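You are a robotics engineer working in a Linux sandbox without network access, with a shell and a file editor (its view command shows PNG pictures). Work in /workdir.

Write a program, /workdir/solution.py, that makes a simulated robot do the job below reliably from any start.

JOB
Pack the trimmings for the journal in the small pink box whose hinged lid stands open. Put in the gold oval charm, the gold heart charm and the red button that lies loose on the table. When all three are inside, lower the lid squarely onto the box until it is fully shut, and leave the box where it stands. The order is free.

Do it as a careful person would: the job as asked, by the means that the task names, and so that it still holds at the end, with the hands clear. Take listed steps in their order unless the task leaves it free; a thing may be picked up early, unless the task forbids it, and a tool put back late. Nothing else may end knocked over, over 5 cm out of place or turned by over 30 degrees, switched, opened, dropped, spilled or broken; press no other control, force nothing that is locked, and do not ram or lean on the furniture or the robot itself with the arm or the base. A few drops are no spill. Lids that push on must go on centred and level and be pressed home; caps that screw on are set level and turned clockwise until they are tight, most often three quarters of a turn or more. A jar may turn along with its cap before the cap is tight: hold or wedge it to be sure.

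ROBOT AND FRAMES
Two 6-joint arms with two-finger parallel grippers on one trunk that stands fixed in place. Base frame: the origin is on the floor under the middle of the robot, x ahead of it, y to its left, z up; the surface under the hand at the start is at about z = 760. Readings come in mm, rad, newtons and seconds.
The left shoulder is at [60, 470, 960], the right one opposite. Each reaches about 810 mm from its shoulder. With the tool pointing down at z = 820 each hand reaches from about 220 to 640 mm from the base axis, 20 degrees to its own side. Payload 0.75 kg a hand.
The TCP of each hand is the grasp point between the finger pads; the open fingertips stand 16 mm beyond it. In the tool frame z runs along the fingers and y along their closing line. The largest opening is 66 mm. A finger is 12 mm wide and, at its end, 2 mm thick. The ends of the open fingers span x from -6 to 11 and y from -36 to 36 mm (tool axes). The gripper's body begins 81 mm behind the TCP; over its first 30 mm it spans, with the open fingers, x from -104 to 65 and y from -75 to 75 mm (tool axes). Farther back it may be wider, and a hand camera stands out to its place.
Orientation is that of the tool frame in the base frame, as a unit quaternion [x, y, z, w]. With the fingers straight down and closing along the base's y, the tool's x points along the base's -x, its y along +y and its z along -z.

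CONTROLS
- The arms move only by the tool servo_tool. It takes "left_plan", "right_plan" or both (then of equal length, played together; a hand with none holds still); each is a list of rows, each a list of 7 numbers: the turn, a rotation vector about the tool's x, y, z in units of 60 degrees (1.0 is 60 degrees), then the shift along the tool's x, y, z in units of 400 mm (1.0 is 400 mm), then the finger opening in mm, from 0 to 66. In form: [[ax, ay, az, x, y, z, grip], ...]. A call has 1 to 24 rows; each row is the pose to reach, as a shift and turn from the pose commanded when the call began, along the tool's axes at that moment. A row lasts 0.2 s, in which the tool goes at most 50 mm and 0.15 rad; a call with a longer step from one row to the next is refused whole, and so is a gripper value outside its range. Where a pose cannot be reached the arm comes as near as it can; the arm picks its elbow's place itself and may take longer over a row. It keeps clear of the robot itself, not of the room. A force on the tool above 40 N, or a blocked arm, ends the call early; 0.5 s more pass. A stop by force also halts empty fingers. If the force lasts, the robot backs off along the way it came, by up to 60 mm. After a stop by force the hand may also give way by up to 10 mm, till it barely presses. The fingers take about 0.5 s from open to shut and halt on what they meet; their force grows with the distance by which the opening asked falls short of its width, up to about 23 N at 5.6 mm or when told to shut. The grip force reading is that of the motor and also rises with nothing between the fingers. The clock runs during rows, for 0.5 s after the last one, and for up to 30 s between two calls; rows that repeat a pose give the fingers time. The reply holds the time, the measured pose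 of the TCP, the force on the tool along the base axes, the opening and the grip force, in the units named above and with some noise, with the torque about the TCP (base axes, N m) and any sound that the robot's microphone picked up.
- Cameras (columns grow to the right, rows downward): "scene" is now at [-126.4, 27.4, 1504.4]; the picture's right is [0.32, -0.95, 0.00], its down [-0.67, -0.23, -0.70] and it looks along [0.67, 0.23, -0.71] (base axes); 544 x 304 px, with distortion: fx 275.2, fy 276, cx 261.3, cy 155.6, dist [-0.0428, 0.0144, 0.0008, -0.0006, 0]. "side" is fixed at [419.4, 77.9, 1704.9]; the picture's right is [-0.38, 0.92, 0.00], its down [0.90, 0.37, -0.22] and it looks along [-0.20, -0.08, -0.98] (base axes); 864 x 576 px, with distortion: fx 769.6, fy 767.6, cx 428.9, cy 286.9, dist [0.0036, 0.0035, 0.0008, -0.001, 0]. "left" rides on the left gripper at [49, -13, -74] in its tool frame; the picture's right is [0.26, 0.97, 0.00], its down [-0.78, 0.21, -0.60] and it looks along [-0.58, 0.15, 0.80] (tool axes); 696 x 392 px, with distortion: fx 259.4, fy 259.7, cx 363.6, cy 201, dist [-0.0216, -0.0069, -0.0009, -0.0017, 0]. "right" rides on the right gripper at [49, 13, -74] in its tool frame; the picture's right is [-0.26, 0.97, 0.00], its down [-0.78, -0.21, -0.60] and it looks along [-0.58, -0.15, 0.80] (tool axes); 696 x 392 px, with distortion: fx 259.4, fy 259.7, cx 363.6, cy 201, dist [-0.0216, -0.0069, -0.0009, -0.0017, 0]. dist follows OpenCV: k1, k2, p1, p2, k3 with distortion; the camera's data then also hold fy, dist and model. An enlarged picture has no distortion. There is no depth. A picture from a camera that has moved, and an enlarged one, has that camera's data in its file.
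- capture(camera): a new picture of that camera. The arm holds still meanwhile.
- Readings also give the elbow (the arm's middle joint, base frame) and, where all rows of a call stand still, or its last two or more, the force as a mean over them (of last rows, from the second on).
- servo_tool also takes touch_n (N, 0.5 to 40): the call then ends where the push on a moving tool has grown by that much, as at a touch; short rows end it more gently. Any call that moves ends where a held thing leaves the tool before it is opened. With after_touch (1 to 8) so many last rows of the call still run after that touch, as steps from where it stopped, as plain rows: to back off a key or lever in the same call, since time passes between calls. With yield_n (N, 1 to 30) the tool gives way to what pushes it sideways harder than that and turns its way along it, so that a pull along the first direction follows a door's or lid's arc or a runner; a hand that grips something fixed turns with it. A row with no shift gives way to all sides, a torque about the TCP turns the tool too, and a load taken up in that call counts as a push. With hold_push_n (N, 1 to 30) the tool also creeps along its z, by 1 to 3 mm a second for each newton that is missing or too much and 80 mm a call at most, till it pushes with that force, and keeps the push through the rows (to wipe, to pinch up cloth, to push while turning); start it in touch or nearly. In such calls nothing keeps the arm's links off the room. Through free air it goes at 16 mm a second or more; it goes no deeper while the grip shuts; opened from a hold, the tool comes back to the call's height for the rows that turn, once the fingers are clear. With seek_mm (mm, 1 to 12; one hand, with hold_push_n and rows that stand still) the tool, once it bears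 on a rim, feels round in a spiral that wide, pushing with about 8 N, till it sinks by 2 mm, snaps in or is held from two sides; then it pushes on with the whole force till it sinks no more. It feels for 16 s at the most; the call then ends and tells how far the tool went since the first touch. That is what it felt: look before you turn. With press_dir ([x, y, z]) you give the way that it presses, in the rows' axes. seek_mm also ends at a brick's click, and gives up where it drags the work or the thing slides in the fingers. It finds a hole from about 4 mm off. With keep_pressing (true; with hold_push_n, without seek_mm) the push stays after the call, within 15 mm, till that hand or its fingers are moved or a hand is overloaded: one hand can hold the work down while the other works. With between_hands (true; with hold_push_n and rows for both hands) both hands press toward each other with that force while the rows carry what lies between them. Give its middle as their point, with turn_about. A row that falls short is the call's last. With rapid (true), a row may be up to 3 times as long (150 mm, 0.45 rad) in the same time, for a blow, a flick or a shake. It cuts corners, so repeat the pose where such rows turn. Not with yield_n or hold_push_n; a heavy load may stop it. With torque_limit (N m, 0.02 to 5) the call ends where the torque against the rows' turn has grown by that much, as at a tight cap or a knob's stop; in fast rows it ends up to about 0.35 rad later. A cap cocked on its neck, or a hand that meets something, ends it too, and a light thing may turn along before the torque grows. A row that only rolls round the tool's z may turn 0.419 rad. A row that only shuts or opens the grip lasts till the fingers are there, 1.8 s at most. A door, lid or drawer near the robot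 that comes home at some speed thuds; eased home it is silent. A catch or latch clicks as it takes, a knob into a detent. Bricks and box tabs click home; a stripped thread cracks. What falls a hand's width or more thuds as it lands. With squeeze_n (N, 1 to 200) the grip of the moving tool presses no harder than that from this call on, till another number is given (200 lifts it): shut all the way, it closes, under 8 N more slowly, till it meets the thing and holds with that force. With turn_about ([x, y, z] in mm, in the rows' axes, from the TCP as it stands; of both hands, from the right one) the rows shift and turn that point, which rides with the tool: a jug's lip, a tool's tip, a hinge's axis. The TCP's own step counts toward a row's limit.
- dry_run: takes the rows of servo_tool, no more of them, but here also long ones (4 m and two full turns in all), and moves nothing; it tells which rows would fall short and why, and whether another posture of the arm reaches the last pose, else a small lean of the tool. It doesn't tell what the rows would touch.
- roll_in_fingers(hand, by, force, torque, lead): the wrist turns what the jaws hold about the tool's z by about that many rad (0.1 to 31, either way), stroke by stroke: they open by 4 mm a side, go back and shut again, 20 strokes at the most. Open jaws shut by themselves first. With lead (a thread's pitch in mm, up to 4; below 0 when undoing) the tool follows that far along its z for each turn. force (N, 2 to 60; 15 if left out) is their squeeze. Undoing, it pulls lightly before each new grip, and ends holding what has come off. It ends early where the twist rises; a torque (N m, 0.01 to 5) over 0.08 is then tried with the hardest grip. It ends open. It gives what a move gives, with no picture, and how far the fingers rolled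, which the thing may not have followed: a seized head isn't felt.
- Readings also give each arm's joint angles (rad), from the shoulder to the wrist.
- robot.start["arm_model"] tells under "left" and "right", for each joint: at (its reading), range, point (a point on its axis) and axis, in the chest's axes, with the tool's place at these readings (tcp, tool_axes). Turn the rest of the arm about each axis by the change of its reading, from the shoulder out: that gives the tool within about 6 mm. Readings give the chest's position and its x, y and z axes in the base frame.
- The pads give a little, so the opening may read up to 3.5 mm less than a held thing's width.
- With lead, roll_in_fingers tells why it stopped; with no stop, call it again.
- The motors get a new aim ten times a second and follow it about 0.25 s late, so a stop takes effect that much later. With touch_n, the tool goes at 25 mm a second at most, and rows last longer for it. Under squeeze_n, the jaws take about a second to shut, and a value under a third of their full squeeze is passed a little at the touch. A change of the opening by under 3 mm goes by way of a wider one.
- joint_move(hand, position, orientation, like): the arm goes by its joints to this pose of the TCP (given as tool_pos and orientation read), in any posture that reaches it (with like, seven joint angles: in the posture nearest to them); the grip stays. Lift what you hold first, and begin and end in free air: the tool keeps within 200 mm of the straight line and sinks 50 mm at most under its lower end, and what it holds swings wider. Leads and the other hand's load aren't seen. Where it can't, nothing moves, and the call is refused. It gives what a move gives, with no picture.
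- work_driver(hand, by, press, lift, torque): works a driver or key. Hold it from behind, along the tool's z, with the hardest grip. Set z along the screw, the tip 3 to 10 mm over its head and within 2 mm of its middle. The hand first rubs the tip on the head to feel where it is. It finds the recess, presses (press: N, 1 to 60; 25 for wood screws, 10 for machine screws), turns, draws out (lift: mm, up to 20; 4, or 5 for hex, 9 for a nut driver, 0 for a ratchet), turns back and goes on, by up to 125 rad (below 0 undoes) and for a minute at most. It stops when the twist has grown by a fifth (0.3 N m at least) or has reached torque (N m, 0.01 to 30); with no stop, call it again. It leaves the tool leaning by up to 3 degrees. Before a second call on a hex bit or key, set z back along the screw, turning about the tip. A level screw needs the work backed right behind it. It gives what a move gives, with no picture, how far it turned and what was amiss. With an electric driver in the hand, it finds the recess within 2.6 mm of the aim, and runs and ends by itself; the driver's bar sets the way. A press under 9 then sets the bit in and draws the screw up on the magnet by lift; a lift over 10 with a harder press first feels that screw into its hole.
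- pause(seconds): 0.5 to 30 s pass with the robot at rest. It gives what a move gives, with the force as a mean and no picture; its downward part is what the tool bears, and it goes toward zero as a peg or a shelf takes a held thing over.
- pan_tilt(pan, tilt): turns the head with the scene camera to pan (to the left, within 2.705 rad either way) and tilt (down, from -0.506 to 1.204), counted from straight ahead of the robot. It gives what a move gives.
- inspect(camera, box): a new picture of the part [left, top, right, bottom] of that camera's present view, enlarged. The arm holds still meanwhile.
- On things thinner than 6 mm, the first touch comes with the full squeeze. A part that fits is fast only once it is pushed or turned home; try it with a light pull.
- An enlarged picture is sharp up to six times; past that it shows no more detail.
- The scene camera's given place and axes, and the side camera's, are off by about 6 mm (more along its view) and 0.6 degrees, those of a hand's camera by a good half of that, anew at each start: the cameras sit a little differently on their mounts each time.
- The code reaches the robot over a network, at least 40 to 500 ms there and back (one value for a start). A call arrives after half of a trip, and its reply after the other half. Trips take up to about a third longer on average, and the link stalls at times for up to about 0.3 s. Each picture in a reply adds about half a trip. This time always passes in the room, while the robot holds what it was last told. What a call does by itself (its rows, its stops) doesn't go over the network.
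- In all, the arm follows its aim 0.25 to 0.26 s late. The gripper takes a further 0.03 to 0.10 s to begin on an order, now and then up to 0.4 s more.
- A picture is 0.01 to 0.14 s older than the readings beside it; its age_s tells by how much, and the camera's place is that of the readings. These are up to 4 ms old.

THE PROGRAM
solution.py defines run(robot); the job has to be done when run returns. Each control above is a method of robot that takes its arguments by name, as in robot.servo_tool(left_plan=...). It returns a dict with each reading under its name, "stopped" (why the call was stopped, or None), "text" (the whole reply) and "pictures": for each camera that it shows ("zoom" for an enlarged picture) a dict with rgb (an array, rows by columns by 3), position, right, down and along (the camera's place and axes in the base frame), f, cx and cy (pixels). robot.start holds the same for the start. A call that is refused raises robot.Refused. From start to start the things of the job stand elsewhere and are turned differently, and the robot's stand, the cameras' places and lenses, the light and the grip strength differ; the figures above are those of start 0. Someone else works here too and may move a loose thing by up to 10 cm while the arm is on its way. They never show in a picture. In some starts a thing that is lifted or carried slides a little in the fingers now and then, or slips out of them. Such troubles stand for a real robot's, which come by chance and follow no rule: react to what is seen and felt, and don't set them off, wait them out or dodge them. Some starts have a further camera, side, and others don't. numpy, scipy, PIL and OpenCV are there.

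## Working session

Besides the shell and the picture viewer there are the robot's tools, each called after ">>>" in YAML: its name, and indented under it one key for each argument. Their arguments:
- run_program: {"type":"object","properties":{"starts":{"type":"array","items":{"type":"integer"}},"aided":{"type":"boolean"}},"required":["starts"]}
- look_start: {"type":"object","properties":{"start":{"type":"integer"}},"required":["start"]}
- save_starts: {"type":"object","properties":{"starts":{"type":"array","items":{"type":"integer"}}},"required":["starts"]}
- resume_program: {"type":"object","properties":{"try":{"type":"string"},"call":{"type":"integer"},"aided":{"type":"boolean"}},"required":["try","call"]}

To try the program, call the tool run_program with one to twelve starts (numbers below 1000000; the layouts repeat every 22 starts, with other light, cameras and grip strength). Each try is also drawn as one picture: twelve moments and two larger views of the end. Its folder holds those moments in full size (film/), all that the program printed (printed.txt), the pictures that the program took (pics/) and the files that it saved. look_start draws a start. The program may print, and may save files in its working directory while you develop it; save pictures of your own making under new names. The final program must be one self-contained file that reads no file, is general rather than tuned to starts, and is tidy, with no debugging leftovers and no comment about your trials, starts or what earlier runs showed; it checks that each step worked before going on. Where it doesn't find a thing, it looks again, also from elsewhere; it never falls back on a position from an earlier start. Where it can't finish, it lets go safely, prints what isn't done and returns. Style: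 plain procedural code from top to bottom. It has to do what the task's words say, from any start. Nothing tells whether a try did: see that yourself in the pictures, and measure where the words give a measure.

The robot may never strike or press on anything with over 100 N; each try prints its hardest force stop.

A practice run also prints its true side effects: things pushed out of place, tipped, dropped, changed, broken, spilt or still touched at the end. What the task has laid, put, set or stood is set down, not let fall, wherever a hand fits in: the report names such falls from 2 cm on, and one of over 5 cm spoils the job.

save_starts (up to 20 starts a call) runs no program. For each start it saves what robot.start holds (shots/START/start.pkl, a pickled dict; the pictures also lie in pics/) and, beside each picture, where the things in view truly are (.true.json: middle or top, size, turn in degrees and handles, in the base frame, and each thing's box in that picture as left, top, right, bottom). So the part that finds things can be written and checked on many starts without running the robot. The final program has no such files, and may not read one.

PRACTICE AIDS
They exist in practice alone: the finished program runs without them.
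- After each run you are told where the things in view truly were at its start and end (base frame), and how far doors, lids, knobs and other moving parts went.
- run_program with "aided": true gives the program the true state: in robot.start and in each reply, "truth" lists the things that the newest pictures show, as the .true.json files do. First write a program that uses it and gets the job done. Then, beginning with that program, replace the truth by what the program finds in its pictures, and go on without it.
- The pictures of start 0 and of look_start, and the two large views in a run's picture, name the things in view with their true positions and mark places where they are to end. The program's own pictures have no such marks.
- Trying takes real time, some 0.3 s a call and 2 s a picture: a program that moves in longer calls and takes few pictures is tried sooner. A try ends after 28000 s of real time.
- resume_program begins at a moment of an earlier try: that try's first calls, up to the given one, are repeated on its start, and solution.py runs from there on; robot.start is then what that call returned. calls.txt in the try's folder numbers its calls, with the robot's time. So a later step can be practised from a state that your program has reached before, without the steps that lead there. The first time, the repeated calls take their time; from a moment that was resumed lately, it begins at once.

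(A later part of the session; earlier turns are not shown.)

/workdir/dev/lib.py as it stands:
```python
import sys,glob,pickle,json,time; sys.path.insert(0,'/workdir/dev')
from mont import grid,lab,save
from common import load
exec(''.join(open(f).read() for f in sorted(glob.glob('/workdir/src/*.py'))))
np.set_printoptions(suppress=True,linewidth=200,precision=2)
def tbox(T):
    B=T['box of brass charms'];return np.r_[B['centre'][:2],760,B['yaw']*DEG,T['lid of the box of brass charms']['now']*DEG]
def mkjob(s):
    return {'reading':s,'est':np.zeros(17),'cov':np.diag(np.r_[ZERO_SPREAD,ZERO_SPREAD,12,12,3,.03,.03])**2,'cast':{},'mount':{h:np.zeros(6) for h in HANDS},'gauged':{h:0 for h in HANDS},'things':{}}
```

```bash
cd /workdir && cat src/c_vision.py
```

```text
# ---------------------------------------------------------------- pictures

def project(view, points, distort=True):
    x, y, z = np.moveaxis((points - view["at"]) @ view["axes"], -1, 0)
    x, y = x / np.maximum(z, 1), y / np.maximum(z, 1)
    if distort:
        k1, k2, p1, p2 = view["dist"][:4]
        r2 = np.minimum(x * x + y * y, 3.5)
        bulge = 1 + k1 * r2 + k2 * r2 * r2 + np.clip(2 * (p1 * y + p2 * x), -0.1, 0.1)
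        x, y = x * bulge + p2 * r2, y * bulge + p1 * r2
    return np.stack([x, y], -1) * view["focal"] + view["centre"]


def on_plane(view, pixels, z):
    """Where the rays through these pixels come down to a height."""
    flat = (np.reshape(pixels, (-1, 1, 2)) - view["centre"]) / view["focal"]
    flat = cv2.undistortPoints(flat, np.eye(3), view["dist"])[:, 0]
    rays = np.c_[flat, np.ones(len(flat))] @ view["axes"].T
    return view["at"] + rays * (z - view["at"][2]) / np.minimum(rays[:, 2:], -0.01)


def sample(image, pixels, outside=0.0):
    return map_coordinates(image, [pixels[..., 1], pixels[..., 0]], order=1, cval=outside)


def bare_view(picture):
    return {"rgb": cv2.GaussianBlur(picture["rgb"].astype(np.float32), (0, 0), 0.7),
            "at": np.array(picture["position"], float),
            "axes": Rotation.from_matrix(np.c_[picture["right"], picture["down"], picture["along"]]).as_matrix(),
            "focal": np.array([picture["f"], picture.get("fy", picture["f"])]),
            "centre": np.array([picture["cx"], picture["cy"]]),
            "dist": np.array(picture.get("dist", np.zeros(5)), float),
            "free": np.ones(picture["rgb"].shape[:2], np.float32)}


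def mounted(view, hand, error):
    """The view as from the hand camera's place in the tool frame; error is the mount's turn and shift."""
    axes = turned("ZYZ", [MIRROR[hand] * 14.82 * DEG, -36.63 * DEG, np.pi / 2])
    return dict(view, at=CAMERA[hand] + error[3:], axes=spun(error[:3]) @ axes)


def free_of_fingers(tool_view, opening):
    covered = np.zeros(tool_view["rgb"].shape[:2], np.uint8)
    for side, k in product((-1, 1), range(len(FINGER) - 2)):
        corners = np.vstack([lattice(s[1:3], side * (s[3:] + opening / 2), s[:1]) for s in FINGER[k:k + 2]])
        cv2.fillConvexPoly(covered, cv2.convexHull(project(tool_view, corners, False).astype(np.int32)), 1)
    return 1 - cv2.dilate(covered, np.ones((5, 5), np.uint8)).astype(np.float32)


def make_view(job, camera, picture):
    """A picture with its colour cast taken out, its hues, and the best known place of its camera."""
    view = bare_view(picture)
    if camera not in job["cast"]:
        pixels = view["rgb"].reshape(-1, 3) + 1
        ratios = np.log(pixels / pixels[:, 1:2])
        grey = (np.abs(ratios).max(axis=1) < 0.22) & (pixels[:, 1] > 45) & (pixels[:, 1] < 170)
        job["cast"][camera] = np.exp(np.median(ratios[grey], axis=0)) if grey.any() else 1.0
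    view["rgb"] = view["rgb"] / job["cast"][camera]
    red, green, blue = np.log(cv2.split(view["rgb"] + 6))
    view.update(camera=camera, redness=red - green, yellowness=green - blue)
    if camera in HANDS:
        nominal = mounted(view, camera, np.zeros(6))
        tool_axes = view["axes"] @ nominal["axes"].T
        view["joints"] = inverse(camera, (view["at"] - tool_axes @ nominal["at"], tool_axes))
        view["opening"] = job["reading"][camera + "_grip_width"]
        place_camera(job, view)
    return view


def place_camera(job, view):
    hand = view["camera"]
    at, axes = view["pose"] = forward(hand, view["joints"] + job["est"][ZEROS[hand]])
    actual = mounted(view, hand, job["mount"][hand])
    view.update(at=at + axes @ actual["at"], axes=axes @ actual["axes"], free=free_of_fingers(actual, view["opening"]))


def snap(job, camera):
    return make_view(job, camera, job["robot"].capture(camera=camera)["pictures"][camera])


def zoom(job, view, place, radius):
    """An enlarged view of the surroundings of a place, or None if the camera does not face it."""
    middle = project(view, place)
    size = np.array(view["rgb"].shape[1::-1])
    half = radius * view["focal"] / length(place - view["at"]) * [1, 0.75]
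    low, high = np.clip(middle - half, 0, size - 1), np.clip(middle + half, 0, size - 1)
    if np.any(high - low < half):
        return None
    reply = job["robot"].inspect(camera=view["camera"], box=[int(v) for v in np.r_[low, high]])
    return make_view(job, view["camera"], reply["pictures"]["zoom"])


def find_edges(signal, pixels, normals, reach, ratio):
    """Along each normal, the steepest drop of the signal to under that ratio of it, and the size of the drop."""
    steps = np.arange(-reach - 3, reach + 3.1, 0.5)
    values = sample(signal, pixels[:, None] + normals[:, None] * steps[:, None])
    drops = values[:, 4:-8] - values[:, 8:-4]
    valid = np.where(values[:, 12:] < ratio * values[:, :-12], drops, 0)
    rows, best = np.arange(len(pixels)), np.clip(valid.argmax(axis=1), 1, drops.shape[1] - 2)
    before, peak, after = [drops[rows, best + k] for k in (-1, 0, 1)]
    between = np.clip((after - before) / np.maximum(2 * peak - before - after, 1e-3) / 2, -1, 1)
    return pixels + normals * (steps[6 + best] + between / 2)[:, None], valid[rows, best]


def fit_edges(locate, found, normals, x, prior, noise):
    """Robust least squares: adjust x till locate(x) lies on the edges found. Gives x, its covariance and the misses."""
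    def misses(y):
        return np.sum((locate(y) - found) * normals, axis=1)
    stiffness = np.linalg.inv(prior)
    for _ in range(5):
        miss = misses(x)
        slopes = np.array([misses(x + step) - miss for step in 1e-5 * np.eye(len(x))]) / 1e-5
        weighted = slopes / (noise ** 2 + miss ** 2)
        covariance = np.linalg.inv(stiffness + weighted @ slopes.T)
        x = x - covariance @ (stiffness @ x + weighted @ miss)
    return x, covariance, misses(x)


def fit_mount(views, hand):
    """How the hand camera truly sits, from the outline of the wide-open fingers in these views."""
    points, ahead = [], []
    for side, (a, b, count) in product((-1, 1), FINGER_EDGES):
        line = (np.linspace(a, b, count + 2) + [0, 33, 0])[::side] * [1, side, 1]
        points.append(line[1:-1])
        ahead.append(line[2:])
    points, nominal = np.vstack(points), mounted(views[0], hand, np.zeros(6))
    along = project(nominal, np.vstack(ahead)) - project(nominal, points)
    normals = along[:, ::-1] * [-1, 1] / length(along)[:, None]
    greys = [np.sqrt(view["rgb"].mean(axis=2)) for view in views]
    shifts = lattice(*[range(-11, 12)] * 3)
    pixels = project(nominal, points - shifts[:, None])
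    contrast = sum(np.clip(sample(g, pixels + 2 * normals) - sample(g, pixels - 2 * normals), 0, 1.5) for g in greys)
    error = np.r_[0, 0, 0, shifts[contrast.sum(axis=1).argmax()]]
    for reach in (5, 3, 2):
        pixels = project(mounted(nominal, hand, error), points)
        found, drops = map(np.concatenate, zip(*[find_edges(g, pixels, -normals, reach, 1) for g in greys]))
        which = np.nonzero(drops > 0.3)[0]
        seen = which % len(points)
        error = fit_edges(lambda x: project(mounted(nominal, hand, x), points[seen]), found[which], normals[seen],
                          error, np.diag([0.005] * 3 + [3.0] * 3) ** 2, reach / 4)[0]
    return error


# ---------------------------------------------------------------- seeing the box

def rounded(low, high, radius, bevel):
    """Corner points of a block with rounded upright edges and bevelled level ones."""
    points = []
    for angle, (inset, drop) in product((0, np.pi / 4, np.pi / 2), ((1, 0), (0.3, 0.3), (0, 1))):
        out = radius - inset * bevel
        corner = (high - low) / 2 - [radius - out * np.cos(angle), radius - out * np.sin(angle), drop * bevel]
        points.append((low + high) / 2 + corner * lattice((-1, 1), (-1, 1), (-1, 1)))
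    return np.vstack(points)


BODY_CORNERS, LID_CORNERS = rounded(*BODY, 3.9, 1.0), rounded(*LID, 1.8, 1.8)


def box_corners(box, change=np.zeros(7)):
    """Corner points of body and lid, after a small turn, shift and swing of the lid."""
    corners = from_box(box, np.array([BODY_CORNERS, swung(LID_CORNERS, box[4] + change[6])]))
    return (corners - box[:3]) @ spun(change[:3]).T + box[:3] + change[3:6]


def silhouette(view, corners, border=0, scale=1.0):
    image = np.zeros(np.int32(np.array(view["free"].shape) * scale) + 2 * border, np.float32)
    for solid in project(view, corners, False):
        cv2.fillConvexPoly(image, cv2.convexHull(np.int32(np.round(solid * scale + border))), 1)
    return image


def pink_mask(view):
    red, yellow = view["redness"], view["yellowness"]
    return (red > 0.13) & (red < 0.85) & (yellow > -0.1) & (yellow < 0.08 + 0.35 * red)


def best_shift(view, votes, box, border):
    """The shift in pixels that lays the box's silhouette on the most pink, and its score; votes is at half size."""
    scores = cv2.matchTemplate(silhouette(view, box_corners(box), border, 0.5), votes, cv2.TM_CCORR)
    _, score, _, where = cv2.minMaxLoc(scores)
    return 2 * (border - np.array(where)), score


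def pink_votes(view):
    rows, columns = view["free"].shape
    return cv2.resize(np.where(pink_mask(view), view["free"], -view["free"]), (columns // 2, rows // 2))


def outline_points(view, corners):
    """Points along the box's outline, as weights of its corner points, with their outward normals in the picture."""
    flat = np.float32(project(view, corners, False))
    count, weights, normals = flat.shape[1], [], []
    for k in (0, 1):
        hull, other = cv2.convexHull(flat[k], returnPoints=False)[:, 0], cv2.convexHull(flat[1 - k])
        for i, j in zip(hull, np.roll(hull, -1)):
            side = flat[k, j] - flat[k, i]
            parts = int(min(length(side) / 4, length(corners[k, j] - corners[k, i]) / 3))
            for t in (np.arange(parts) + 0.5) / max(parts, 1):
                normal = np.array([side[1], -side[0]]) / length(side)
                beyond = project(view, corners[k, i] * (1 - t) + corners[k, j] * t, False) + 2 * normal
                if cv2.pointPolygonTest(other, beyond.tolist(), True) < -3:
                    weights.append(np.bincount([k * count + i, k * count + j], [1 - t, t], 2 * count))
                    normals.append(normal)
    return np.reshape(weights, (-1, 2 * count)), np.reshape(normals, (-1, 2))


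def fit_box(view, box, prior, shift=0):
    """Fit the box's outline to the edges of the pink. Gives the change (see box_corners), its covariance,
    and the share of the outline in view that fits, which is None if too little of it is in view."""
    signal = view["rgb"] @ np.float32([1, -1.6, 0.6])
    free = cv2.erode(view["free"], np.ones((9, 9), np.uint8), borderValue=0)
    change = np.zeros(7)
    for reach in (14, 10, 6, 4, 3, 2):
        corners = box_corners(box, change)
        weights, normals = outline_points(view, corners)
        pixels = project(view, weights @ corners.reshape(-1, 3)) + shift
        shown, shift = sample(free, pixels) > 0.5, 0
        if shown.sum() < 25:
            return change, prior, None
        found, drops = find_edges(signal, pixels, normals, reach, 0.4)
        good = shown & (drops > 3) & (sample(free, found) > 0.5)
        change, covariance, misses = fit_edges(
            lambda x: project(view, weights[good] @ box_corners(box, x).reshape(-1, 3)),
            found[good], normals[good], change, prior, reach / 3)
    return change, covariance, np.sum(np.abs(misses) < 1.2) / shown.sum()


def search_box(view, near, lid_angles):
    """The box that best explains the pink about a place, whichever way it stands, and how well it does (0 to 1)."""
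    votes, pink, guesses, results = pink_votes(view), pink_mask(view), [], []
    for yaw, angle in product(np.arange(0, 360, 12) * DEG, lid_angles):
        shift, score = best_shift(view, votes, np.r_[near, yaw, angle], 50)
        middle = on_plane(view, project(view, near + 40 * UP) + shift, near[2] + 40)[0]
        guesses.append((score, np.r_[middle[:2], near[2], yaw, angle]))
    for _, box in sorted(guesses, key=lambda guess: -guess[0])[:8]:
        change, _, share = fit_box(view, box, np.diag([0.01, 0.01, 0.2, 20, 20, 2, 0.05]) ** 2)
        shape = silhouette(view, box_corners(box, change)) > 0
        results.append(((share or 0) * np.sum(shape & pink) / max(shape.sum(), 1), box + change[[3, 4, 5, 2, 6]]))
    return max(results, key=lambda result: result[0])


def lid_angle(view, box):
    """The angle of the lid, roughly, at which the box's silhouette best covers the pink in a view."""
    votes = pink_votes(view)
    return max(np.linspace(0, LID_OPEN, 15), key=lambda angle: (
        best_shift(view, votes, np.r_[box[:4], angle], 8)[1] - 30 * abs(angle - box[4])))


def gauge(job, view, loose=False):
    """Refine the box's place and the arm's joint zeros from a hand view (a Kalman update); loose allows for a box
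    or lid that has moved. False if the box is not where it was taken to be, None if the view does not tell."""
    hand, est, cov = view["camera"], job["est"].copy(), job["cov"].copy()
    cov[BOX, BOX] += np.diag([12, 12, 0, 0.1, 0.12] if loose else [0.5, 0.5, 0, 0.005, 0.01]) ** 2
    trial = dict(job, est=est)
    shift = best_shift(view, pink_votes(view), est[BOX], 30)[0] if loose else 0
    for shift in (shift, 0):
        box, (at, axes) = est[BOX], view["pose"]
        lever = np.eye(7, 6)
        lever[3:6, :3] = np.cross(np.eye(3), box[:3] - at).T
        moved = [forward(hand, view["joints"] + est[ZEROS[hand]] + step) for step in 1e-5 * np.eye(6)]
        twists = np.array([np.r_[Rotation.from_matrix(a @ axes.T).as_rotvec(), p - at] for p, a in moved]).T / 1e-5
        effect = np.zeros((7, len(est)))
        effect[:, ZEROS[hand]] = -lever @ twists
        effect[[3, 4, 5, 2, 6], BOX] = np.eye(5)
        prior = effect @ cov @ effect.T + lever @ np.diag([0.004] * 3 + [0.9] * 3) ** 2 @ lever.T
        change, covariance, share = fit_box(view, box, prior, shift)
        if share is None or share < 0.55 or change @ np.linalg.solve(prior, change) > 45:
            place_camera(job, view)
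            return None if share is None else False
        gain = cov @ effect.T @ np.linalg.inv(prior)
        est += gain @ change
        place_camera(trial, view)
    job["est"], job["cov"] = est, cov - gain @ (prior - covariance) @ gain.T
    return True


# ---------------------------------------------------------------- seeing the trimmings

def measure_patch(job, view, contour):
    """A patch of the picture as a flat thing on the table or on the box's floor: its middle and outline, the sizes of
    the matching ellipse, how much the outline waves about that, and the size of a pixel there."""
    box = job["est"][BOX]
    z = box[2] + THICK - 0.5
    if over_floor(box, on_plane(view, contour.mean(axis=0), z + WALL)[0]):
        z += WALL
    outline = np.float32(on_plane(view, contour, z)[:, :2])
    m = cv2.moments(outline - outline[0])
    area = max(m["m00"], 1e-6)
    middle = outline[0] + np.array([m["m10"], m["m01"]]) / area
    spread, axes = np.linalg.eigh([[m["mu20"], m["mu11"]], [m["mu11"], m["mu02"]]])
    sizes = 4 * np.sqrt(np.maximum(spread / area, 1e-6))
    grain = np.sqrt(area / cv2.contourArea(contour))
    return {"at": np.r_[middle, z], "outline": outline - middle, "sizes": sizes[::-1] + grain, "grain": grain,
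            "waviness": length(2 * (outline - middle) @ axes / sizes).std()}


def spot_things(job, view):
    """The trimmings that a view shows whole, by name."""
    red, yellow, grey = view["redness"], view["yellowness"], view["rgb"].mean(axis=2)
    gold = (yellow > 0.22) & (yellow > 1.1 * red) & (red > -0.03)
    rosy = (yellow < 0.1 + 0.35 * red) & (yellow > -0.2)
    box, best = job["est"][BOX], {}
    of_box = pink_mask(view) & (cv2.dilate(silhouette(view, box_corners(box)), np.ones((15, 15))) > 0)
    glare = (grey > 1.3 * cv2.medianBlur(np.uint8(np.clip(grey, 0, 255)), 101) + 15) & ~of_box
    plain = (np.hypot(red, yellow) < 0.2) | of_box
    free = cv2.erode(view["free"], np.ones((3, 3), np.uint8), borderValue=0)
    masks = [("gold", gold & (yellow > 0.42), 0), ("gold", gold, 0), ("gold", (gold | glare) & (red < 0.4), 1),
             ("red", rosy & (red > 1.0), 0), ("red", rosy & (red > 0.72), 0), ("red", rosy & (red > 0.25), 2)]
    for colour, mask, doubt in masks:
        mask = cv2.morphologyEx(np.uint8(mask), cv2.MORPH_OPEN, np.ones((2, 2), np.uint8), anchor=(-1, -1))
        for contour in cv2.findContours(mask, cv2.RETR_EXTERNAL, cv2.CHAIN_APPROX_NONE)[0]:
            if not 35 < cv2.contourArea(contour) < 6000 or sample(free, contour[:, 0]).mean() < 0.92:
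                continue
            thing = measure_patch(job, view, contour)
            if thing["waviness"] > 0.22 or length(thing["at"] - box[:3]) > 480:
                continue
            patch = cv2.drawContours(np.zeros_like(mask), [contour], 0, 1, -1)
            around = cv2.dilate(patch, np.ones((13, 13))) > cv2.dilate(patch, np.ones((7, 7)))
            contrast = np.log((view["rgb"][patch > 0].mean(axis=0) + 6) / (view["rgb"][around].mean(axis=0) + 6))
            rim = thing["at"] + 1.1 * np.pad(thing["outline"], ((0, 0), (0, 1)))
            if plain[around].mean() < 0.7 or length(contrast) < 0.3 or in_sight(box, view["at"], rim).mean() < 0.9:
                continue
            for name, (its_colour, sizes, waviness) in TRIMMINGS.items():
                misfit = (doubt + np.sum(((thing["sizes"] - sizes) / (1.8 + 0.6 * thing["grain"])) ** 2)
                          + ((thing["waviness"] - np.hypot(waviness, 0.03 * thing["grain"])) / 0.03) ** 2)
                if its_colour == colour and misfit < best.get(name, {"misfit": 6})["misfit"]:
                    best[name] = dict(thing, misfit=misfit)
    names = sorted(best, key=lambda name: best[name]["misfit"])
    return {name: best[name] for k, name in enumerate(names)
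            if all(length(best[name]["at"] - best[other]["at"]) > 8 for other in names[:k])}
```

```bash
cd /workdir && cat src/d_plan.py
```

```text
# ---------------------------------------------------------------- choosing poses

def crowding(gap):
    return (max(16 - gap, 0) / 3.5) ** 2 + 12 * max(3 - gap, 0)


def strain(q):
    """The cost of postures: infinite out of the joints' ranges, high near a stretched elbow or a straight wrist."""
    cost = (np.maximum(0.9 - q[..., 2], 0) / 0.2) ** 2 + (np.maximum(0.6 - q[..., 4], 0) / 0.2) ** 2
    return np.where(in_range(q), cost + 0.04 * q[..., 5] ** 2, np.inf)


def cheapest(costs, extra_cost):
    """The least total of cost and extra cost, and its index; the extra is worked out only where it can matter."""
    best = (np.inf, 0)
    for k in np.argsort(costs):
        if costs[k] >= 0.85 * best[0]:
            break
        best = min(best, (costs[k] + extra_cost(k), k))
    return best


def leaning(angles):
    """Tool axes with the fingers down, after leans about x and y and a turn about the fingers, in degrees."""
    return turned("XYZ", (angles + [0, 180, 0]) * DEG)


def likeness(q, postures):
    """How much postures are like the given ones: about 1 for each that is the same."""
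    spread = np.array([0.3, 0.3, 0.4, 0.5, 0.5, 1.2])
    return sum(np.exp(-np.sum(((q - posture) / spread) ** 2, axis=-1) / 2) for posture in postures)


def hidden(job, hand, pose, points):
    """The share of these points that the hand camera would not see from a pose."""
    lens = job["lens"][hand]
    free = sample(lens["free"], project(lens, (points - pose[0]) @ pose[1]))
    return 1 - np.mean(free * in_sight(job["est"][BOX], pose[0] + pose[1] @ lens["at"], points))


def plan_look(job, hand, points, unlike=()):
    """The cost and pose of a safe view of these points, in a posture unlike the given ones and those that failed."""
    box = job["est"][BOX]
    middle = (points.min(axis=0) + points.max(axis=0)) / 2
    options = lattice(range(-30, 31, 15), range(-30, 31, 15), range(0, 360, 30), (5, -20), (-50, 0, 50), TIP[2:])
    axes = leaning(options[:, :3])
    at = backed((middle - np.einsum("nij,nj->ni", axes, options[:, 3:]), axes), box[2] + LOOK_HEIGHT - middle[2])[0]
    q = inverse(hand, (at, axes))
    costs = (3 * strain(q) + 15 * (1 + axes[:, 2, 2]) + length(options[:, 3:] - TIP) / 40
             + 0.3 * length(q - joints(job, hand)) + 8 * likeness(q, [*unlike, *job["failed"][hand]]))
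    cost, k = cheapest(costs, lambda k: (20 * hidden(job, hand, (at[k], axes[k]), points)
                                         + crowding(clearance(box, (at[k], axes[k]), gripper_points(66)) - 12)))
    return cost, (at[k], axes[k])


def grasps(job, thing, axes):
    """For a stack of tool axes: TCP positions that set the fingertips on the table to either side of a thing,
    its width between them, and how far the two points of contact are from facing each other."""
    closing = axes[:, :2, 1]
    along = thing["outline"] @ closing.T
    weights = [np.exp((side - side.max(axis=0)) / 0.7) for side in (along, -along)]
    one, other = [w.T @ thing["outline"] / w.sum(axis=0)[:, None] for w in weights]
    middle = np.c_[thing["at"][:2] + (one + other) / 2, np.full(len(axes), job["est"][BOX][2])]
    low_corner = axes @ TIP - axes[:, :, 0] * np.clip(15 * axes[:, 2:, 0], -4.5, 4.5)
    return middle - low_corner, np.ptp(along, axis=0), np.sum((one - other) * closing[:, ::-1] * [1, -1], axis=1)


def plan_pick(job, hand, thing):
    """The cost, tool axes and opening of the best grasp of a thing on the table."""
    box = job["est"][BOX]
    avoid = [other["at"] for other in job["things"].values() if length(other["at"] - thing["at"]) > 15]
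    options = lattice(range(0, 360, 10), range(-40, 41, 5), (20, 10))
    axes = turned("ZY", (options[:, :2] + [0, 180]) * DEG)
    at, widths, skews = grasps(job, thing, axes)
    openings = np.round(widths + options[:, 2])
    q = inverse(hand, (at, axes))
    costs = (strain(q) + 3 * likeness(q, job["failed"][hand]) + (options[:, 1] / 12) ** 2 + (skews / 3) ** 2
             + (widths - widths.min()) / 2 + (20 - options[:, 2]) / 2)
    costs[~in_range(inverse(hand, backed((at, axes), SAFE_HEIGHT)), 0.1)] = np.inf

    def extra_cost(k):
        poses = [backed((at[k], axes[k]), height) for height in (0, 25, 50, 80, 120)]
        gap = min(clearance(box, pose, gripper_points(openings[k]), avoid) for pose in poses)
        return crowding(gap) + 20 * max(hidden(job, hand, pose, ring(thing["at"], 14)) for pose in poses[:4])
    cost, k = cheapest(costs, extra_cost)
    return cost, axes[k], openings[k]


def choose_hand(job, thing):
    """The hand that can best pick a thing up and bring it into the box, if need be by handing it on."""
    def cost(hand):
        if over_floor(job["est"][BOX], thing["at"]):
            return job["access"][hand]
        return plan_pick(job, hand, thing)[0] + min(job["access"][hand], RELAY_COST + job["access"][OTHER[hand]])
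    return min(HANDS, key=lambda hand: (cost(hand), length(thing["at"] - SHOULDER[hand])))


def plan_drop(job, hand, load, opening, spots):
    """The cost and pose of the best way to set a thing down near one of these spots, sought from coarse to fine.
    The ends of the box are filled first. load is the thing's rim in the tool frame."""
    box, skin = job["est"][BOX], np.vstack([gripper_points(opening), load])
    options = np.array([np.r_[spot, angles] for spot in spots
                        for angles in lattice(range(-36, 37, 12), range(-36, 37, 12), range(0, 360, 30))])
    for scale in (1, 0.5, 0.5, 0):
        axes = leaning(options[:, 3:])
        heights = -np.min((skin[skin[:, 2] > 0] - TIP) @ axes[:, 2].T, axis=0)
        at = tip_at(options[:, :3] + np.outer(heights, UP), axes)[0]
        fall = options[:, 2] - spots[0][2]
        costs = strain(inverse(hand, (at, axes))) + ((heights + fall) / 6) ** 2 + fall / 3
        costs += np.abs(to_box(box, options[:, :3])[:, 0]) < 20
        for thing in job["things"].values():
            costs += np.minimum((np.maximum(32 - length(options[:, :2] - thing["at"][:2]), 0) / 4) ** 2, 7)
        costs[(fall < -0.1) | ~in_range(inverse(hand, backed((at, axes), SAFE_HEIGHT)), 0.1)] = np.inf
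        cost, k = cheapest(costs, lambda k: crowding(
            min(clearance(box, backed((at[k], axes[k]), height), skin) for height in (0, 28))))
        options = options[k] + scale * lattice(*[(-1, 0, 1)] * 6) * [6, 6, 4, 5, 5, 12]
    return cost, (at[k], axes[k])


def floor_spots(box):
    return from_box(box, lattice((-30, 0, 30), (-14, 8), [WALL]))


def relay_spots(job, hand, thing):
    """Bare places on the table from which that hand could best pick a thing up."""
    spots = [spot for spot in job["bare"] if all(length(spot - other["at"]) > 55 for other in job["things"].values())]
    costs = [plan_pick(job, hand, dict(thing, at=spot))[0] for spot in spots]
    return [spot for spot, cost in zip(spots, costs) if cost < min(min(costs) + 4, RELAY_COST)]


def plan_carry(job, hand, goal, load):
    """Poses that bring a held thing to just above a goal pose, low over the table and round the lid, if there is a way."""
    box, start = job["est"][BOX], pose_now(job, hand)
    skin = np.vstack([gripper_points(job["reading"][hand + "_grip_width"]), load])
    q0, q1 = inverse(hand, start), inverse(hand, goal)
    first, last = to_box(box, tip_of(start))[:2], to_box(box, tip_of(goal))[:2]
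    detours = [[]] + [[(side * 115, y) for y in ys] for side in (-1, 1) for ys in ([-10], [-60], [125, -10])]
    routes = [np.array([first, *detour, last]) for detour in detours]
    options = list(product(routes, ((0, 1), (0, 0.4), (0.3, 0.7), (0.6, 1))))

    def path(k):
        route, turning = options[k]
        marks = np.r_[0, np.cumsum(length(np.diff(route, axis=0)))]
        count = int(max(marks[-1] / 14, np.max(np.abs(q1 - q0)) / 0.12 / np.ptp(turning))) + 1
        poses = []
        for t in np.arange(1, count + 1) / count:
            axes = forward(hand, q0 + (q1 - q0) * np.interp(t, turning, (0, 1)))[1]
            point = np.array([np.interp(t * marks[-1], marks, values) for values in route.T])
            height = np.interp(gap_to(point, *BODY[:, :2]), (35, 85), (OVER_RIM, OVER_TABLE))
            poses.append(tip_at(from_box(box, np.r_[point, height - np.min((load - TIP) @ axes[2])]), axes))
        return poses

    def extra_cost(k):
        poses = path(k)
        if not all(in_range(inverse(hand, pose), 0.1) for pose in poses):
            return np.inf
        return crowding(min(clearance(box, pose, skin) for pose in poses))
    cost, k = cheapest([length(np.diff(route, axis=0)).sum() / 100 for route, _ in options], extra_cost)
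    return path(k) if cost < 25 else []


def lid_stages(start_angle, first_lean, last_lean):
    """How the fingers lead the lid down, its edge loosely between them: the back one tips it over, the front one
    bears it down to the rim and then slips out from under the overhang. Each row holds the front fingertip's angle
    and radius about the hinge, the lean of the fingers toward the box's front, and their opening."""
    stages = []
    for angle in np.linspace(start_angle, LID_FALLS, 13):
        lean = np.interp(angle, (LID_FALLS, LID_OPEN), (last_lean, first_lean))
        slant = np.pi / 2 - lean - angle
        slack = np.interp(start_angle - angle, (0, 12 * DEG), (24, 8))
        tips = LID_LENGTH * np.cos(slant) - 17
        sides = (-LID_LENGTH * np.sin(slant), -tips * np.tan(slant))
        front = min(sides) - slack / 2
        stages.append((np.pi / 2 - lean + np.arctan2(front, tips), np.hypot(front, tips), lean,
                       np.ptp(sides) + 5.5 / np.cos(slant) + slack))
    lowest = max(13 - 64 * np.sin(last_lean), -3) / 90
    for angle in np.r_[np.linspace(stages[-1][0], 14 * DEG, 13)[1:], np.linspace(12 * DEG, lowest, 8)]:
        stages.append((angle, np.interp(angle / DEG, (2, 30), (90.5, 78)), last_lean,
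                       np.interp(angle / DEG, (36, 50), (64, 24))))
    stages += [(lowest + max(radius - 96, 0) / 90, radius, last_lean, 64) for radius in (*range(91, 97), 100, 104)]
    return np.array(stages)


def lid_poses(box, stages, side_lean, flip, along):
    """The poses for these stages, with the hand leaning to the side, turned half round or not, and placed along the
    hinge as given."""
    angle, radius, lean, opening = stages.T
    front = np.c_[0 * angle + along, -radius * np.cos(angle), radius * np.sin(angle) + 5 * abs(np.sin(side_lean))]
    middle = HINGE + front + opening[:, None] / 2 * np.c_[0 * lean, np.cos(lean), np.sin(lean)]
    axes = box_axes(box) @ turned("XYZ", lattice(lean, [np.pi + side_lean], [flip]))
    return tip_at(from_box(box, middle), axes)


def plan_lid(job, hand):
    """The cost of the best way to lower the lid, and its settings for lid_stages and lid_poses."""
    box, skin = job["est"][BOX], gripper_points(40)
    body = skin[skin[:, 2] < -60]
    options = lattice((0, 15, 30), range(10, 36, 5), range(-40, 41, 10), (0, 180), (-36, -18, 0, 18, 36))
    costs = np.sum(((options - [0, 25, 0, 0, 0]) / [25, 7, 22, np.inf, 30]) ** 2, axis=1)
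    options[:, :4] *= DEG

    def extra_cost(k):
        stages = lid_stages(box[4], *options[k, :2])
        at, axes = lid_poses(box, stages, *options[k, 2:])
        cost = max(strain(inverse(hand, (at, axes))).max(), strain(inverse(hand, backed((at[0], axes[0]), 50))))
        if cost == np.inf:
            return cost
        return cost + crowding(min(clearance(np.r_[box[:4], stages[j, 0] + 8 * DEG], (at[j], axes[j]), body)
                                   for j in range(0, len(stages), 8)))
    cost, k = cheapest(costs, extra_cost)
    return cost, options[k]
```

```bash
cd /workdir && cat src/e_steps.py
```

```text
# ---------------------------------------------------------------- looking

def fixed_cameras(job):
    return [camera for camera in ("scene", "side") if camera in job["robot"].start["pictures"]]


def overviews(job):
    """Views of the desk from the fixed cameras; later ones have the arms and the head turned other ways."""
    for outward, swing in ((55, 0), (85, 35), (85, -35)):
        for hand in HANDS:
            park(job, hand, outward * DEG)
        dx, dy, dz = job["est"][BOX][:3] - job["robot"].start["pictures"]["scene"]["position"]
        job["reading"] = job["robot"].pan_tilt(pan=float(np.arctan2(dy, dx) + swing * DEG),
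                                               tilt=float(min(np.arctan2(-dz, np.hypot(dx, dy)), 1.2)))
        for camera in fixed_cameras(job):
            yield snap(job, camera)


def pink_places(view):
    """Places on the table under pink patches of about the box's size within reach, the nearest first."""
    places = []
    mask = cv2.morphologyEx(np.uint8(pink_mask(view)), cv2.MORPH_CLOSE, np.ones((3, 3), np.uint8))
    mask = cv2.morphologyEx(mask, cv2.MORPH_OPEN, np.ones((5, 5), np.uint8))
    for contour in cv2.findContours(mask, cv2.RETR_EXTERNAL, cv2.CHAIN_APPROX_NONE)[0]:
        outline = on_plane(view, contour, TABLE + 40) - 40 * UP
        middle = outline.mean(axis=0)
        if 3000 < cv2.contourArea(np.float32(outline[:, :2])) < 45000:
            places.append((min(length(middle - SHOULDER[hand]) for hand in HANDS), middle))
    return [place for distance, place in sorted(places, key=lambda entry: entry[0]) if distance < 850]


def bare_places(view, box):
    """Places round the box where this view shows nothing but the plain table."""
    places = []
    for place in np.vstack([ring(box[:3], 115, 12), ring(box[:3], 150, 12)]):
        pixels = project(view, np.vstack([ring(place, radius, radius) for radius in (6, 14, 22, 30, 38)]))
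        grey = sample(view["rgb"][..., 1], pixels)
        tint = np.hypot(sample(view["redness"], pixels), sample(view["yellowness"], pixels))
        if grey.max() < 1.8 * grey.min() and tint.max() < 0.25:
            places.append(place)
    return places


def find_box(job):
    for view in overviews(job):
        for place in pink_places(view)[:4]:
            close = zoom(job, view, place, 230)
            for angles in ([LID_OPEN], [0, 30 * DEG, 80 * DEG]) if close else ():
                score, box = search_box(close, place, angles)
                if score > 0.55:
                    job["est"][BOX] = np.r_[box[:2], job["est"][BOX][2], box[3:]]
                    job["cov"][BOX, BOX] += np.diag([10, 10, 0, 0.03, 0.05]) ** 2
                    job["things"] = spot_things(job, close) | job["things"]
                    job["bare"] = bare_places(close, box)
                    job["access"] = {hand: plan_drop(dict(job, things={}), hand, ring(TIP, 14), 32, floor_spots(box))[0]
                                     for hand in HANDS}
                    return
    raise Setback("the pink box is not to be seen")


def lose_box(job):
    job["access"] = None
    raise Setback("the box is not as it was seen before")


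def note_things(job, view):
    """Remember the trimmings in a view, unless they are known to lie elsewhere, and return them all."""
    seen = spot_things(job, view)
    for name, thing in seen.items():
        if length(thing["at"] - job["things"].get(name, thing)["at"]) < 35:
            job["things"][name] = thing
    return seen


def look(job, hand):
    """Take a hand picture, refine the estimates by what it shows of the box, and return the trimmings seen."""
    view = snap(job, hand)
    gauge(job, view)
    return note_things(job, view)


def go_to_see(job, hand, points, unlike=()):
    cost, pose = plan_look(job, hand, points, unlike)
    if cost > TOO_TIGHT:
        raise Setback(f"the {hand} hand cannot get a view")
    travel(job, hand, pose, None if job["load"] else 66)
    return snap(job, hand)


def box_marks(box):
    """Points to have in view for a good look at the box: on its floor, beside its rim and beside its lid's edge."""
    corners = np.vstack([lattice((-66, 66), (-50, 40), [38]), swung(lattice((-66, 66), [-56], [38]), box[4])])
    return np.vstack([floor_spots(box), from_box(box, corners)])


def view_box(job, hand, unlike=()):
    """Look at the box from above and make sure of its place and of the lid's angle; returns the trimmings seen."""
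    view = go_to_see(job, hand, box_marks(job["est"][BOX]), unlike)
    angle = lid_angle(view, job["est"][BOX])
    swung_on = abs(angle - job["est"][BOX][4]) > 12 * DEG
    if swung_on:
        job["est"][BOX][4] = angle
    if not (gauge(job, view, loose=swung_on) or gauge(job, view, loose=True)):
        lose_box(job)
    return note_things(job, view)


def bring_in(job, hand):
    """Get the other arm out of the way. At a hand's first use, measure its camera's mount and its joint zeros."""
    park(job, OTHER[hand])
    if job["mount"][hand].any():
        return
    views = []
    for _ in range(4):
        views.append(go_to_see(job, hand, box_marks(job["est"][BOX]), [view["joints"] for view in views]))
    job["mount"][hand] = fit_mount(views, hand)
    fits = 0
    for view in views:
        place_camera(job, view)
        fits += bool(gauge(job, view, loose=not fits))
    if fits < 2:
        job["mount"][hand] = np.zeros(6)
        lose_box(job)
    for view in views:
        place_camera(job, view)
        note_things(job, view)


def scan(job):
    """Look the desk over, a view at a time: with the fixed cameras, then with the hands in and round the box."""
    box = job["est"][BOX].copy()
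    yield
    for camera, place in product(fixed_cameras(job), [box[:3], *ring(box[:3], 200, 6)]):
        for hand in HANDS:
            park(job, hand)
        close = zoom(job, snap(job, camera), place, 170)
        if close:
            yield note_things(job, close)
    near = from_box(box, np.array([(0, 0, WALL), (0, 85, 0), (110, 0, 0), (0, -90, 0), (-110, 0, 0)]))
    for place in [*near, *ring(box[:3], 220)]:
        able = [hand for hand in HANDS if job["access"][hand] < np.inf]
        hand = min(able or HANDS, key=lambda hand: length(place - SHOULDER[hand]))
        if plan_look(job, hand, ring(place, 30))[0] < TOO_TIGHT:
            bring_in(job, hand)
            yield note_things(job, go_to_see(job, hand, ring(place, 30)))


def locate(job, name):
    """Find a trimming and confirm it from close above. Gives the hand that did so, which is the one to take it."""
    for _ in scan(job):
        postures = []
        while name in job["things"] and len(postures) < 3:
            hand = choose_hand(job, job["things"][name])
            bring_in(job, hand)
            place = job["things"].pop(name)["at"]
            view = go_to_see(job, hand, ring(place, 22), postures)
            postures.append(view["joints"])
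            gauge(job, view)
            if name in note_things(job, view) and length(job["things"][name]["at"] - place) < 25:
                return hand
    return None


def sight(job, hand, name):
    """Look at a trimming again on the way down to it."""
    before = job["things"].pop(name)["at"]
    thing = look(job, hand).get(name)
    if not thing or length(thing["at"] - before) > 12:
        raise Setback(f"the {name} is not where it was seen")
    return thing


# ---------------------------------------------------------------- the steps

def grasp_pose(job, thing, axes):
    return grasps(job, thing, axes[None])[0][0], axes


def pick_up(job, name):
    hand = locate(job, name)
    if not hand:
        raise Setback(f"the {name} is not to be seen")
    thing = job["things"][name]
    if over_floor(job["est"][BOX], thing["at"]):
        job["packed"].add(name)
        return
    cost, axes, opening = plan_pick(job, hand, thing)
    if cost > TOO_TIGHT:
        raise Setback(f"there is no room to grasp the {name}")
    travel(job, hand, backed(grasp_pose(job, thing, axes), 70), opening)
    for height in (28, 8, 3):
        thing = sight(job, hand, name)
        glide(job, hand, backed(grasp_pose(job, thing, axes), height), 8)
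    touch_down(job, hand)
    thing = sight(job, hand, name)
    aside, off_centre, _ = (grasp_pose(job, thing, axes)[0] - pose_now(job, hand)[0]) * [1, 1, 0] @ axes
    if abs(aside) > 4 or abs(off_centre) > 8:
        raise Setback(f"the fingers came down beside the {name}")
    set_grip(job, hand, 0)
    if not holds_thing(job, hand):
        raise Setback(f"the fingers missed the {name}")
    job["load"] = {"hand": hand, "name": name, "thing": job["things"].pop(name), "rim": ring(0, 14) @ axes + TIP}
    rise(job, hand, OVER_TABLE)


def check_load(job):
    if not holds_thing(job, job["load"]["hand"]):
        name, job["load"] = job["load"]["name"], None
        raise Setback(f"the {name} slipped out of the fingers")


def put_down(job):
    """Set the held trimming down in the box, or on the table for the other hand if that gets in much better."""
    check_load(job)
    hand, name, rim = job["load"]["hand"], job["load"]["name"], job["load"]["rim"]
    box, opening = job["est"][BOX].copy(), round(job["reading"][hand + "_grip_width"]) + 9
    cost, goal = plan_drop(job, hand, rim, opening, floor_spots(box))
    if cost > RELAY_COST + job["access"][OTHER[hand]] and job["access"][OTHER[hand]] < job["access"][hand]:
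        spots = relay_spots(job, OTHER[hand], job["load"]["thing"])
        if spots:
            cost, goal = min((cost, goal), plan_drop(job, hand, rim, opening, spots), key=lambda plan: plan[0])
    if cost > TOO_TIGHT:
        raise Setback(f"there is no room to set the {name} down")
    entry = backed(goal, OVER_RIM - WALL)
    path = plan_carry(job, hand, entry, rim)
    if not path:
        travel(job, hand, entry)
    for k in range(0, len(path), 6):
        follow(job, hand, path[k:k + 6])
        check_load(job)
    if gauge(job, snap(job, hand)) is False:
        view_box(job, hand)
        travel(job, hand, rebased(entry, box, job["est"][BOX]))
    for height in (24, 10, 1):
        glide(job, hand, backed(rebased(goal, box, job["est"][BOX]), height), 6)
        check_load(job)
    place = tip_of(pose_now(job, hand))
    set_grip(job, hand, opening)
    job["things"][name], job["load"] = dict(job["load"]["thing"], at=place), None
    rise(job, hand, 70)
    set_grip(job, hand, 66)
    look(job, hand)
    if over_floor(job["est"][BOX], job["things"][name]["at"]):
        job["packed"].add(name)


def check_contents(job, hand):
    """See every trimming in the box. One that does not show there may lie under another; it must not lie outside."""
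    unseen, postures = set(TRIMMINGS), []
    while unseen and len(postures) < 3:
        seen = view_box(job, hand, postures)
        postures.append(joints(job, hand))
        unseen -= {name for name in seen if over_floor(job["est"][BOX], seen[name]["at"])}
    for name in sorted(unseen):
        job["things"].pop(name, None)
        if locate(job, name) and not over_floor(job["est"][BOX], job["things"][name]["at"]):
            job["packed"].discard(name)
            raise Setback(f"the {name} is not in the box")


def lead_lid_down(job, hand, settings):
    for height in (50, 24, 0):
        stages = lid_stages(job["est"][BOX][4], *settings[:2])
        poses = list(zip(*lid_poses(job["est"][BOX], stages, *settings[2:])))
        openings = 4 * np.round(stages[:, 3] / 4)
        if height == 50:
            travel(job, hand, backed(poses[0], height), openings[0])
            look(job, hand)
        else:
            glide(job, hand, backed(poses[0], height), 8)
    for k in range(1, len(poses), 4):
        follow(job, hand, poses[k:k + 4], openings[k:k + 4])


def press_lid(job, hand, settings):
    """Push a lid that has stayed ajar down with the fingertips, till they feel it bear on the box."""
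    box = job["est"][BOX]
    axes = lid_poses(box, lid_stages(LID_OPEN, *settings[:2]), *settings[2:])[1][-1]
    poses = [tip_at(from_box(box, swung(np.array([settings[4], -20, LID[1, 2] + 5]), angle)), axes)
             for angle in np.linspace(box[4] + 15 * DEG, 0, 10)]
    travel(job, hand, poses[0], 4)
    follow(job, hand, poses)
    touch_down(job, hand)


def shut_lid(job):
    cost, settings, hand = min((plan_lid(job, hand) + (hand,) for hand in HANDS), key=lambda plan: plan[0])
    if cost > TOO_TIGHT:
        raise Setback("neither hand reaches the lid")
    bring_in(job, hand)
    if job["est"][BOX][4] > LID_FALLS:
        check_contents(job, hand)
        bring_in(job, hand)
        lead_lid_down(job, hand, settings)
    else:
        press_lid(job, hand, settings)
    view_box(job, hand)
    view_box(job, hand, [joints(job, hand)])
    job["shut"] = abs(job["est"][BOX][4]) < LID_SHUT
    if not job["shut"]:
        raise Setback("the lid is not shut")


def get_clear(job):
    """Set down whatever is held, open the fingers and lift both hands out of the way."""
    if job["load"]:
        hand, job["load"] = job["load"]["hand"], None
        pose = pose_now(job, hand)
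        skin = gripper_points(32)
        for drop in np.arange(0, height_of(job, pose) - WALL, 2):
            if clearance(job["est"][BOX], backed(pose, -2), skin) > 2:
                pose = backed(pose, -2)
        glide(job, hand, pose, 6)
    for hand in HANDS:
        if job["grip"][hand] == 0:
            set_grip(job, hand, max(job["reading"][hand + "_grip_width"], 10) + 9)
        rise(job, hand, SAFE_HEIGHT)


def next_task(job, setbacks):
    """The name of the trimming to pack next, or "lid", or None once nothing is left that can be done."""
    if job["load"]:
        tasks = [job["load"]["name"]]
    else:
        tasks = [name for name in TRIMMINGS if name not in job["packed"]] or ["lid"] * (not job["shut"])
    return min((task for task in tasks if setbacks.count(task) < MOST_SETBACKS),
               key=lambda task: setbacks.count(task) // 3, default=None)


def work_on(job, task):
    if not job["load"]:
        get_clear(job)
    if not job["access"]:
        find_box(job)
    if task == "lid":
        shut_lid(job)
    elif job["est"][BOX][4] < LID_FALLS:
        lose_box(job)
    else:
        for _ in HANDS:
            if not job["load"]:
                pick_up(job, task)
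            if job["load"]:
                put_down(job)
            if task in job["packed"]:
                return
        raise Setback(f"the {task} is not in the box yet")


def new_job(robot):
    """All that the program knows and keeps track of."""
    job = {"robot": robot, "reading": robot.start, "cast": {}, "things": {}, "bare": [],
           "packed": set(), "load": None, "access": None, "shut": False,
           "aim": {}, "grip": {}, "way": {}, "mount": {}, "lens": {}, "failed": {}}
    for hand in HANDS:
        job["aim"][hand], job["grip"][hand] = read_pose(job, hand), 66
        job["way"][hand], job["mount"][hand], job["failed"][hand] = np.zeros(6), np.zeros(6), []
        lens = job["lens"][hand] = mounted(bare_view(robot.start["pictures"][hand]), hand, np.zeros(6))
        lens["free"] = cv2.erode(free_of_fingers(lens, 66), np.ones((21, 21)), borderValue=0)
    x, y, _ = (job["aim"]["left"][0] + job["aim"]["right"][0]) / 2
    job["est"] = np.r_[np.zeros(12), x + 50, y, TABLE, 0, LID_OPEN]
    job["cov"] = np.diag(np.r_[ZERO_SPREAD, ZERO_SPREAD, 1, 1, 2, 0.01, 0.01]) ** 2
    return job


def run(robot):
    job, setbacks = new_job(robot), []
    while task := next_task(job, setbacks):
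        try:
            work_on(job, task)
        except (Setback, robot.Refused) as trouble:
            print("Setback:", trouble)
            setbacks.append(task)
            for hand in HANDS:
                job["failed"][hand].append(joints(job, hand))
    try:
        get_clear(job)
        for hand in HANDS:
            park(job, hand)
    except (Setback, robot.Refused) as trouble:
        print("The hands may not be clear:", trouble)
    undone = [f"the {name} is not in the box" for name in TRIMMINGS if name not in job["packed"]]
    undone += [] if job["shut"] else ["the lid is not shut"]
    print("Not done: " + ", ".join(undone) if undone else "The trimmings are in the box and its lid is shut.")
```

```bash
cd /workdir && ls dev runs runs/008* | head -120; cat dev/build.sh; cat dev/ed.py; cat dev/lp.py; cat dev/summ.py
```

```text
dev:
build.sh
common.py
ed.py
err.pkl
err.py
err2.py
fing.py
geo.py
kin.py
lag.py
lib.py
lp.py
m.png
m_scene.png
m_side.png
mont.py
moves.py
mp.py
p1.py
p2.py
p3.py
probe_lib.py
summ.py
t2.py
t3.py
t_false.py
t_find.py
t_mount.py
t_plan.py
t_shape.py
truth.py
v1.py
v2.py
wrap.py

runs:
003_start0
004_start12
004_start2
005_start12
005_start13
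005_start19
005_start2
005_start29
005_start33
005_start5
005_start8
006_start0
006_start12
006_start7
007_start0
007_start12
007_start9
008_start14
008_start17
008_start21
008_start6

runs/008_start14:
calls.txt
film
film.png
log.pkl
pics
printed.txt
solution.py
trace.txt

runs/008_start17:
calls.txt
film
film.png
log.pkl
pics
printed.txt
solution.py
trace.txt

runs/008_start21:
calls.txt
film
film.png
log.pkl
pics
printed.txt
solution.py
trace.txt

runs/008_start6:
calls.txt
film
film.png
log.pkl
pics
printed.txt
solution.py
trace.txt
#!/bin/bash
# build.sh [extra dev files...]; no args = final
cd /workdir
python - "$@" <<'P'
import sys,glob
s='\n\n'.join(open(f).read() for f in sorted(glob.glob('src/*.py')))
for f in sys.argv[1:]: s+=open('dev/'+f+'.py').read()
open('solution.py','w').write(s); compile(s,'solution.py','exec'); print(s.count('\n'),'lines')
P
def sub(f,a,b):
    f='/workdir/src/'+f
    s=open(f).read(); assert s.count(a)==1,(f,a,s.count(a)); open(f,'w').write(s.replace(a,b))
def fn(f,name,text):
    """replace a top-level function"""
    import re
    f='/workdir/src/'+f
    s=open(f).read(); i=s.index('def '+name+'('); m=re.search(r'\n\n\n(?=\S)',s[i:]); j=i+m.end() if m else len(s)
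    text=text.strip('\n')
    open(f,'w').write((s[:i]+(text+'\n\n\n' if text else '')+s[j:]).rstrip('\n')+'\n')
# lp.py RUN COLS SCALE callnumbers... : pictures with model overlay
from lib import *
def getlog(d): return pickle.load(open(glob.glob(f'/workdir/runs/{d}')[0]+'/log.pkl','rb'))
def replay(L,n):
    k,w,r,st=L[n];last=[x[2] for x in L[:n+1] if 'left_tool_pos' in x[2]][-1]
    job={'reading':last,'est':st['est'].copy(),'cov':st['cov'].copy(),'mount':st['mount'],'cast':dict(st['cast']),'things':dict(st['things']),'aim':st['aim']}
    p=list(r['pictures'].values())[0]
    return job,make_view(job,st['kw']['camera'],p),p
if __name__=='__main__':
    L=getlog(sys.argv[1]);ims=[];sc=float(sys.argv[3])
    ns=[n for a in sys.argv[4:] for n in (range(int(a.split('-')[0]),int(a.split('-')[-1])+1))]
    for n in ns:
        if n>=len(L) or not L[n][2].get('pictures') or 'camera' not in L[n][3]['kw']: continue
        job,v,p=replay(L,n);job['est']=L[min(n+1,len(L)-1)][3]['est']
        if v['camera'] in HANDS: place_camera(job,v)
        im=cv2.resize(p['rgb'],None,fx=sc,fy=sc)
        for s in project(v,box_corners(job['est'][BOX])):
            for q in s: cv2.circle(im,tuple(np.int32(np.clip(q*sc,-5000,5000))),1,(0,255,0),-1)
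        ims.append(lab(im,f'{n} {v["camera"]}'))
    save('/workdir/dev/m.png',grid(ims,int(sys.argv[2])))
import sys,glob,re
for d in sorted(glob.glob(f'/workdir/runs/{sys.argv[1]}*')):
    t=open(d+'/trace.txt').read().split('\n')
    clr=[(int(m[1]),l) for l in t if (m:=re.search(r'clr (-?\d+)',l)) and 'lead_lid' not in l and 'shut_lid>view_box' not in l]
    g=[l for l in t if ' gauge' in l]
    c=min(clr)
    print(d.split('_')[-1],'search',[l.split()[2] for l in t if 'search_box' in l],'gauge F',[l.split()[0] for l in g if '} False' in l],'minclr',c[0],' '.join(c[1].split()[:2]),'sounds',[(l.split()[0],l.split()[3]) for l in t if 'TEXT' in l],'lid',re.findall(r'(-?[\d.]+) *\] \[',g[-1]),'scan',sum('scan' in l for l in t),'highcarry',sum('plan_carry 0' in l for l in t))
```

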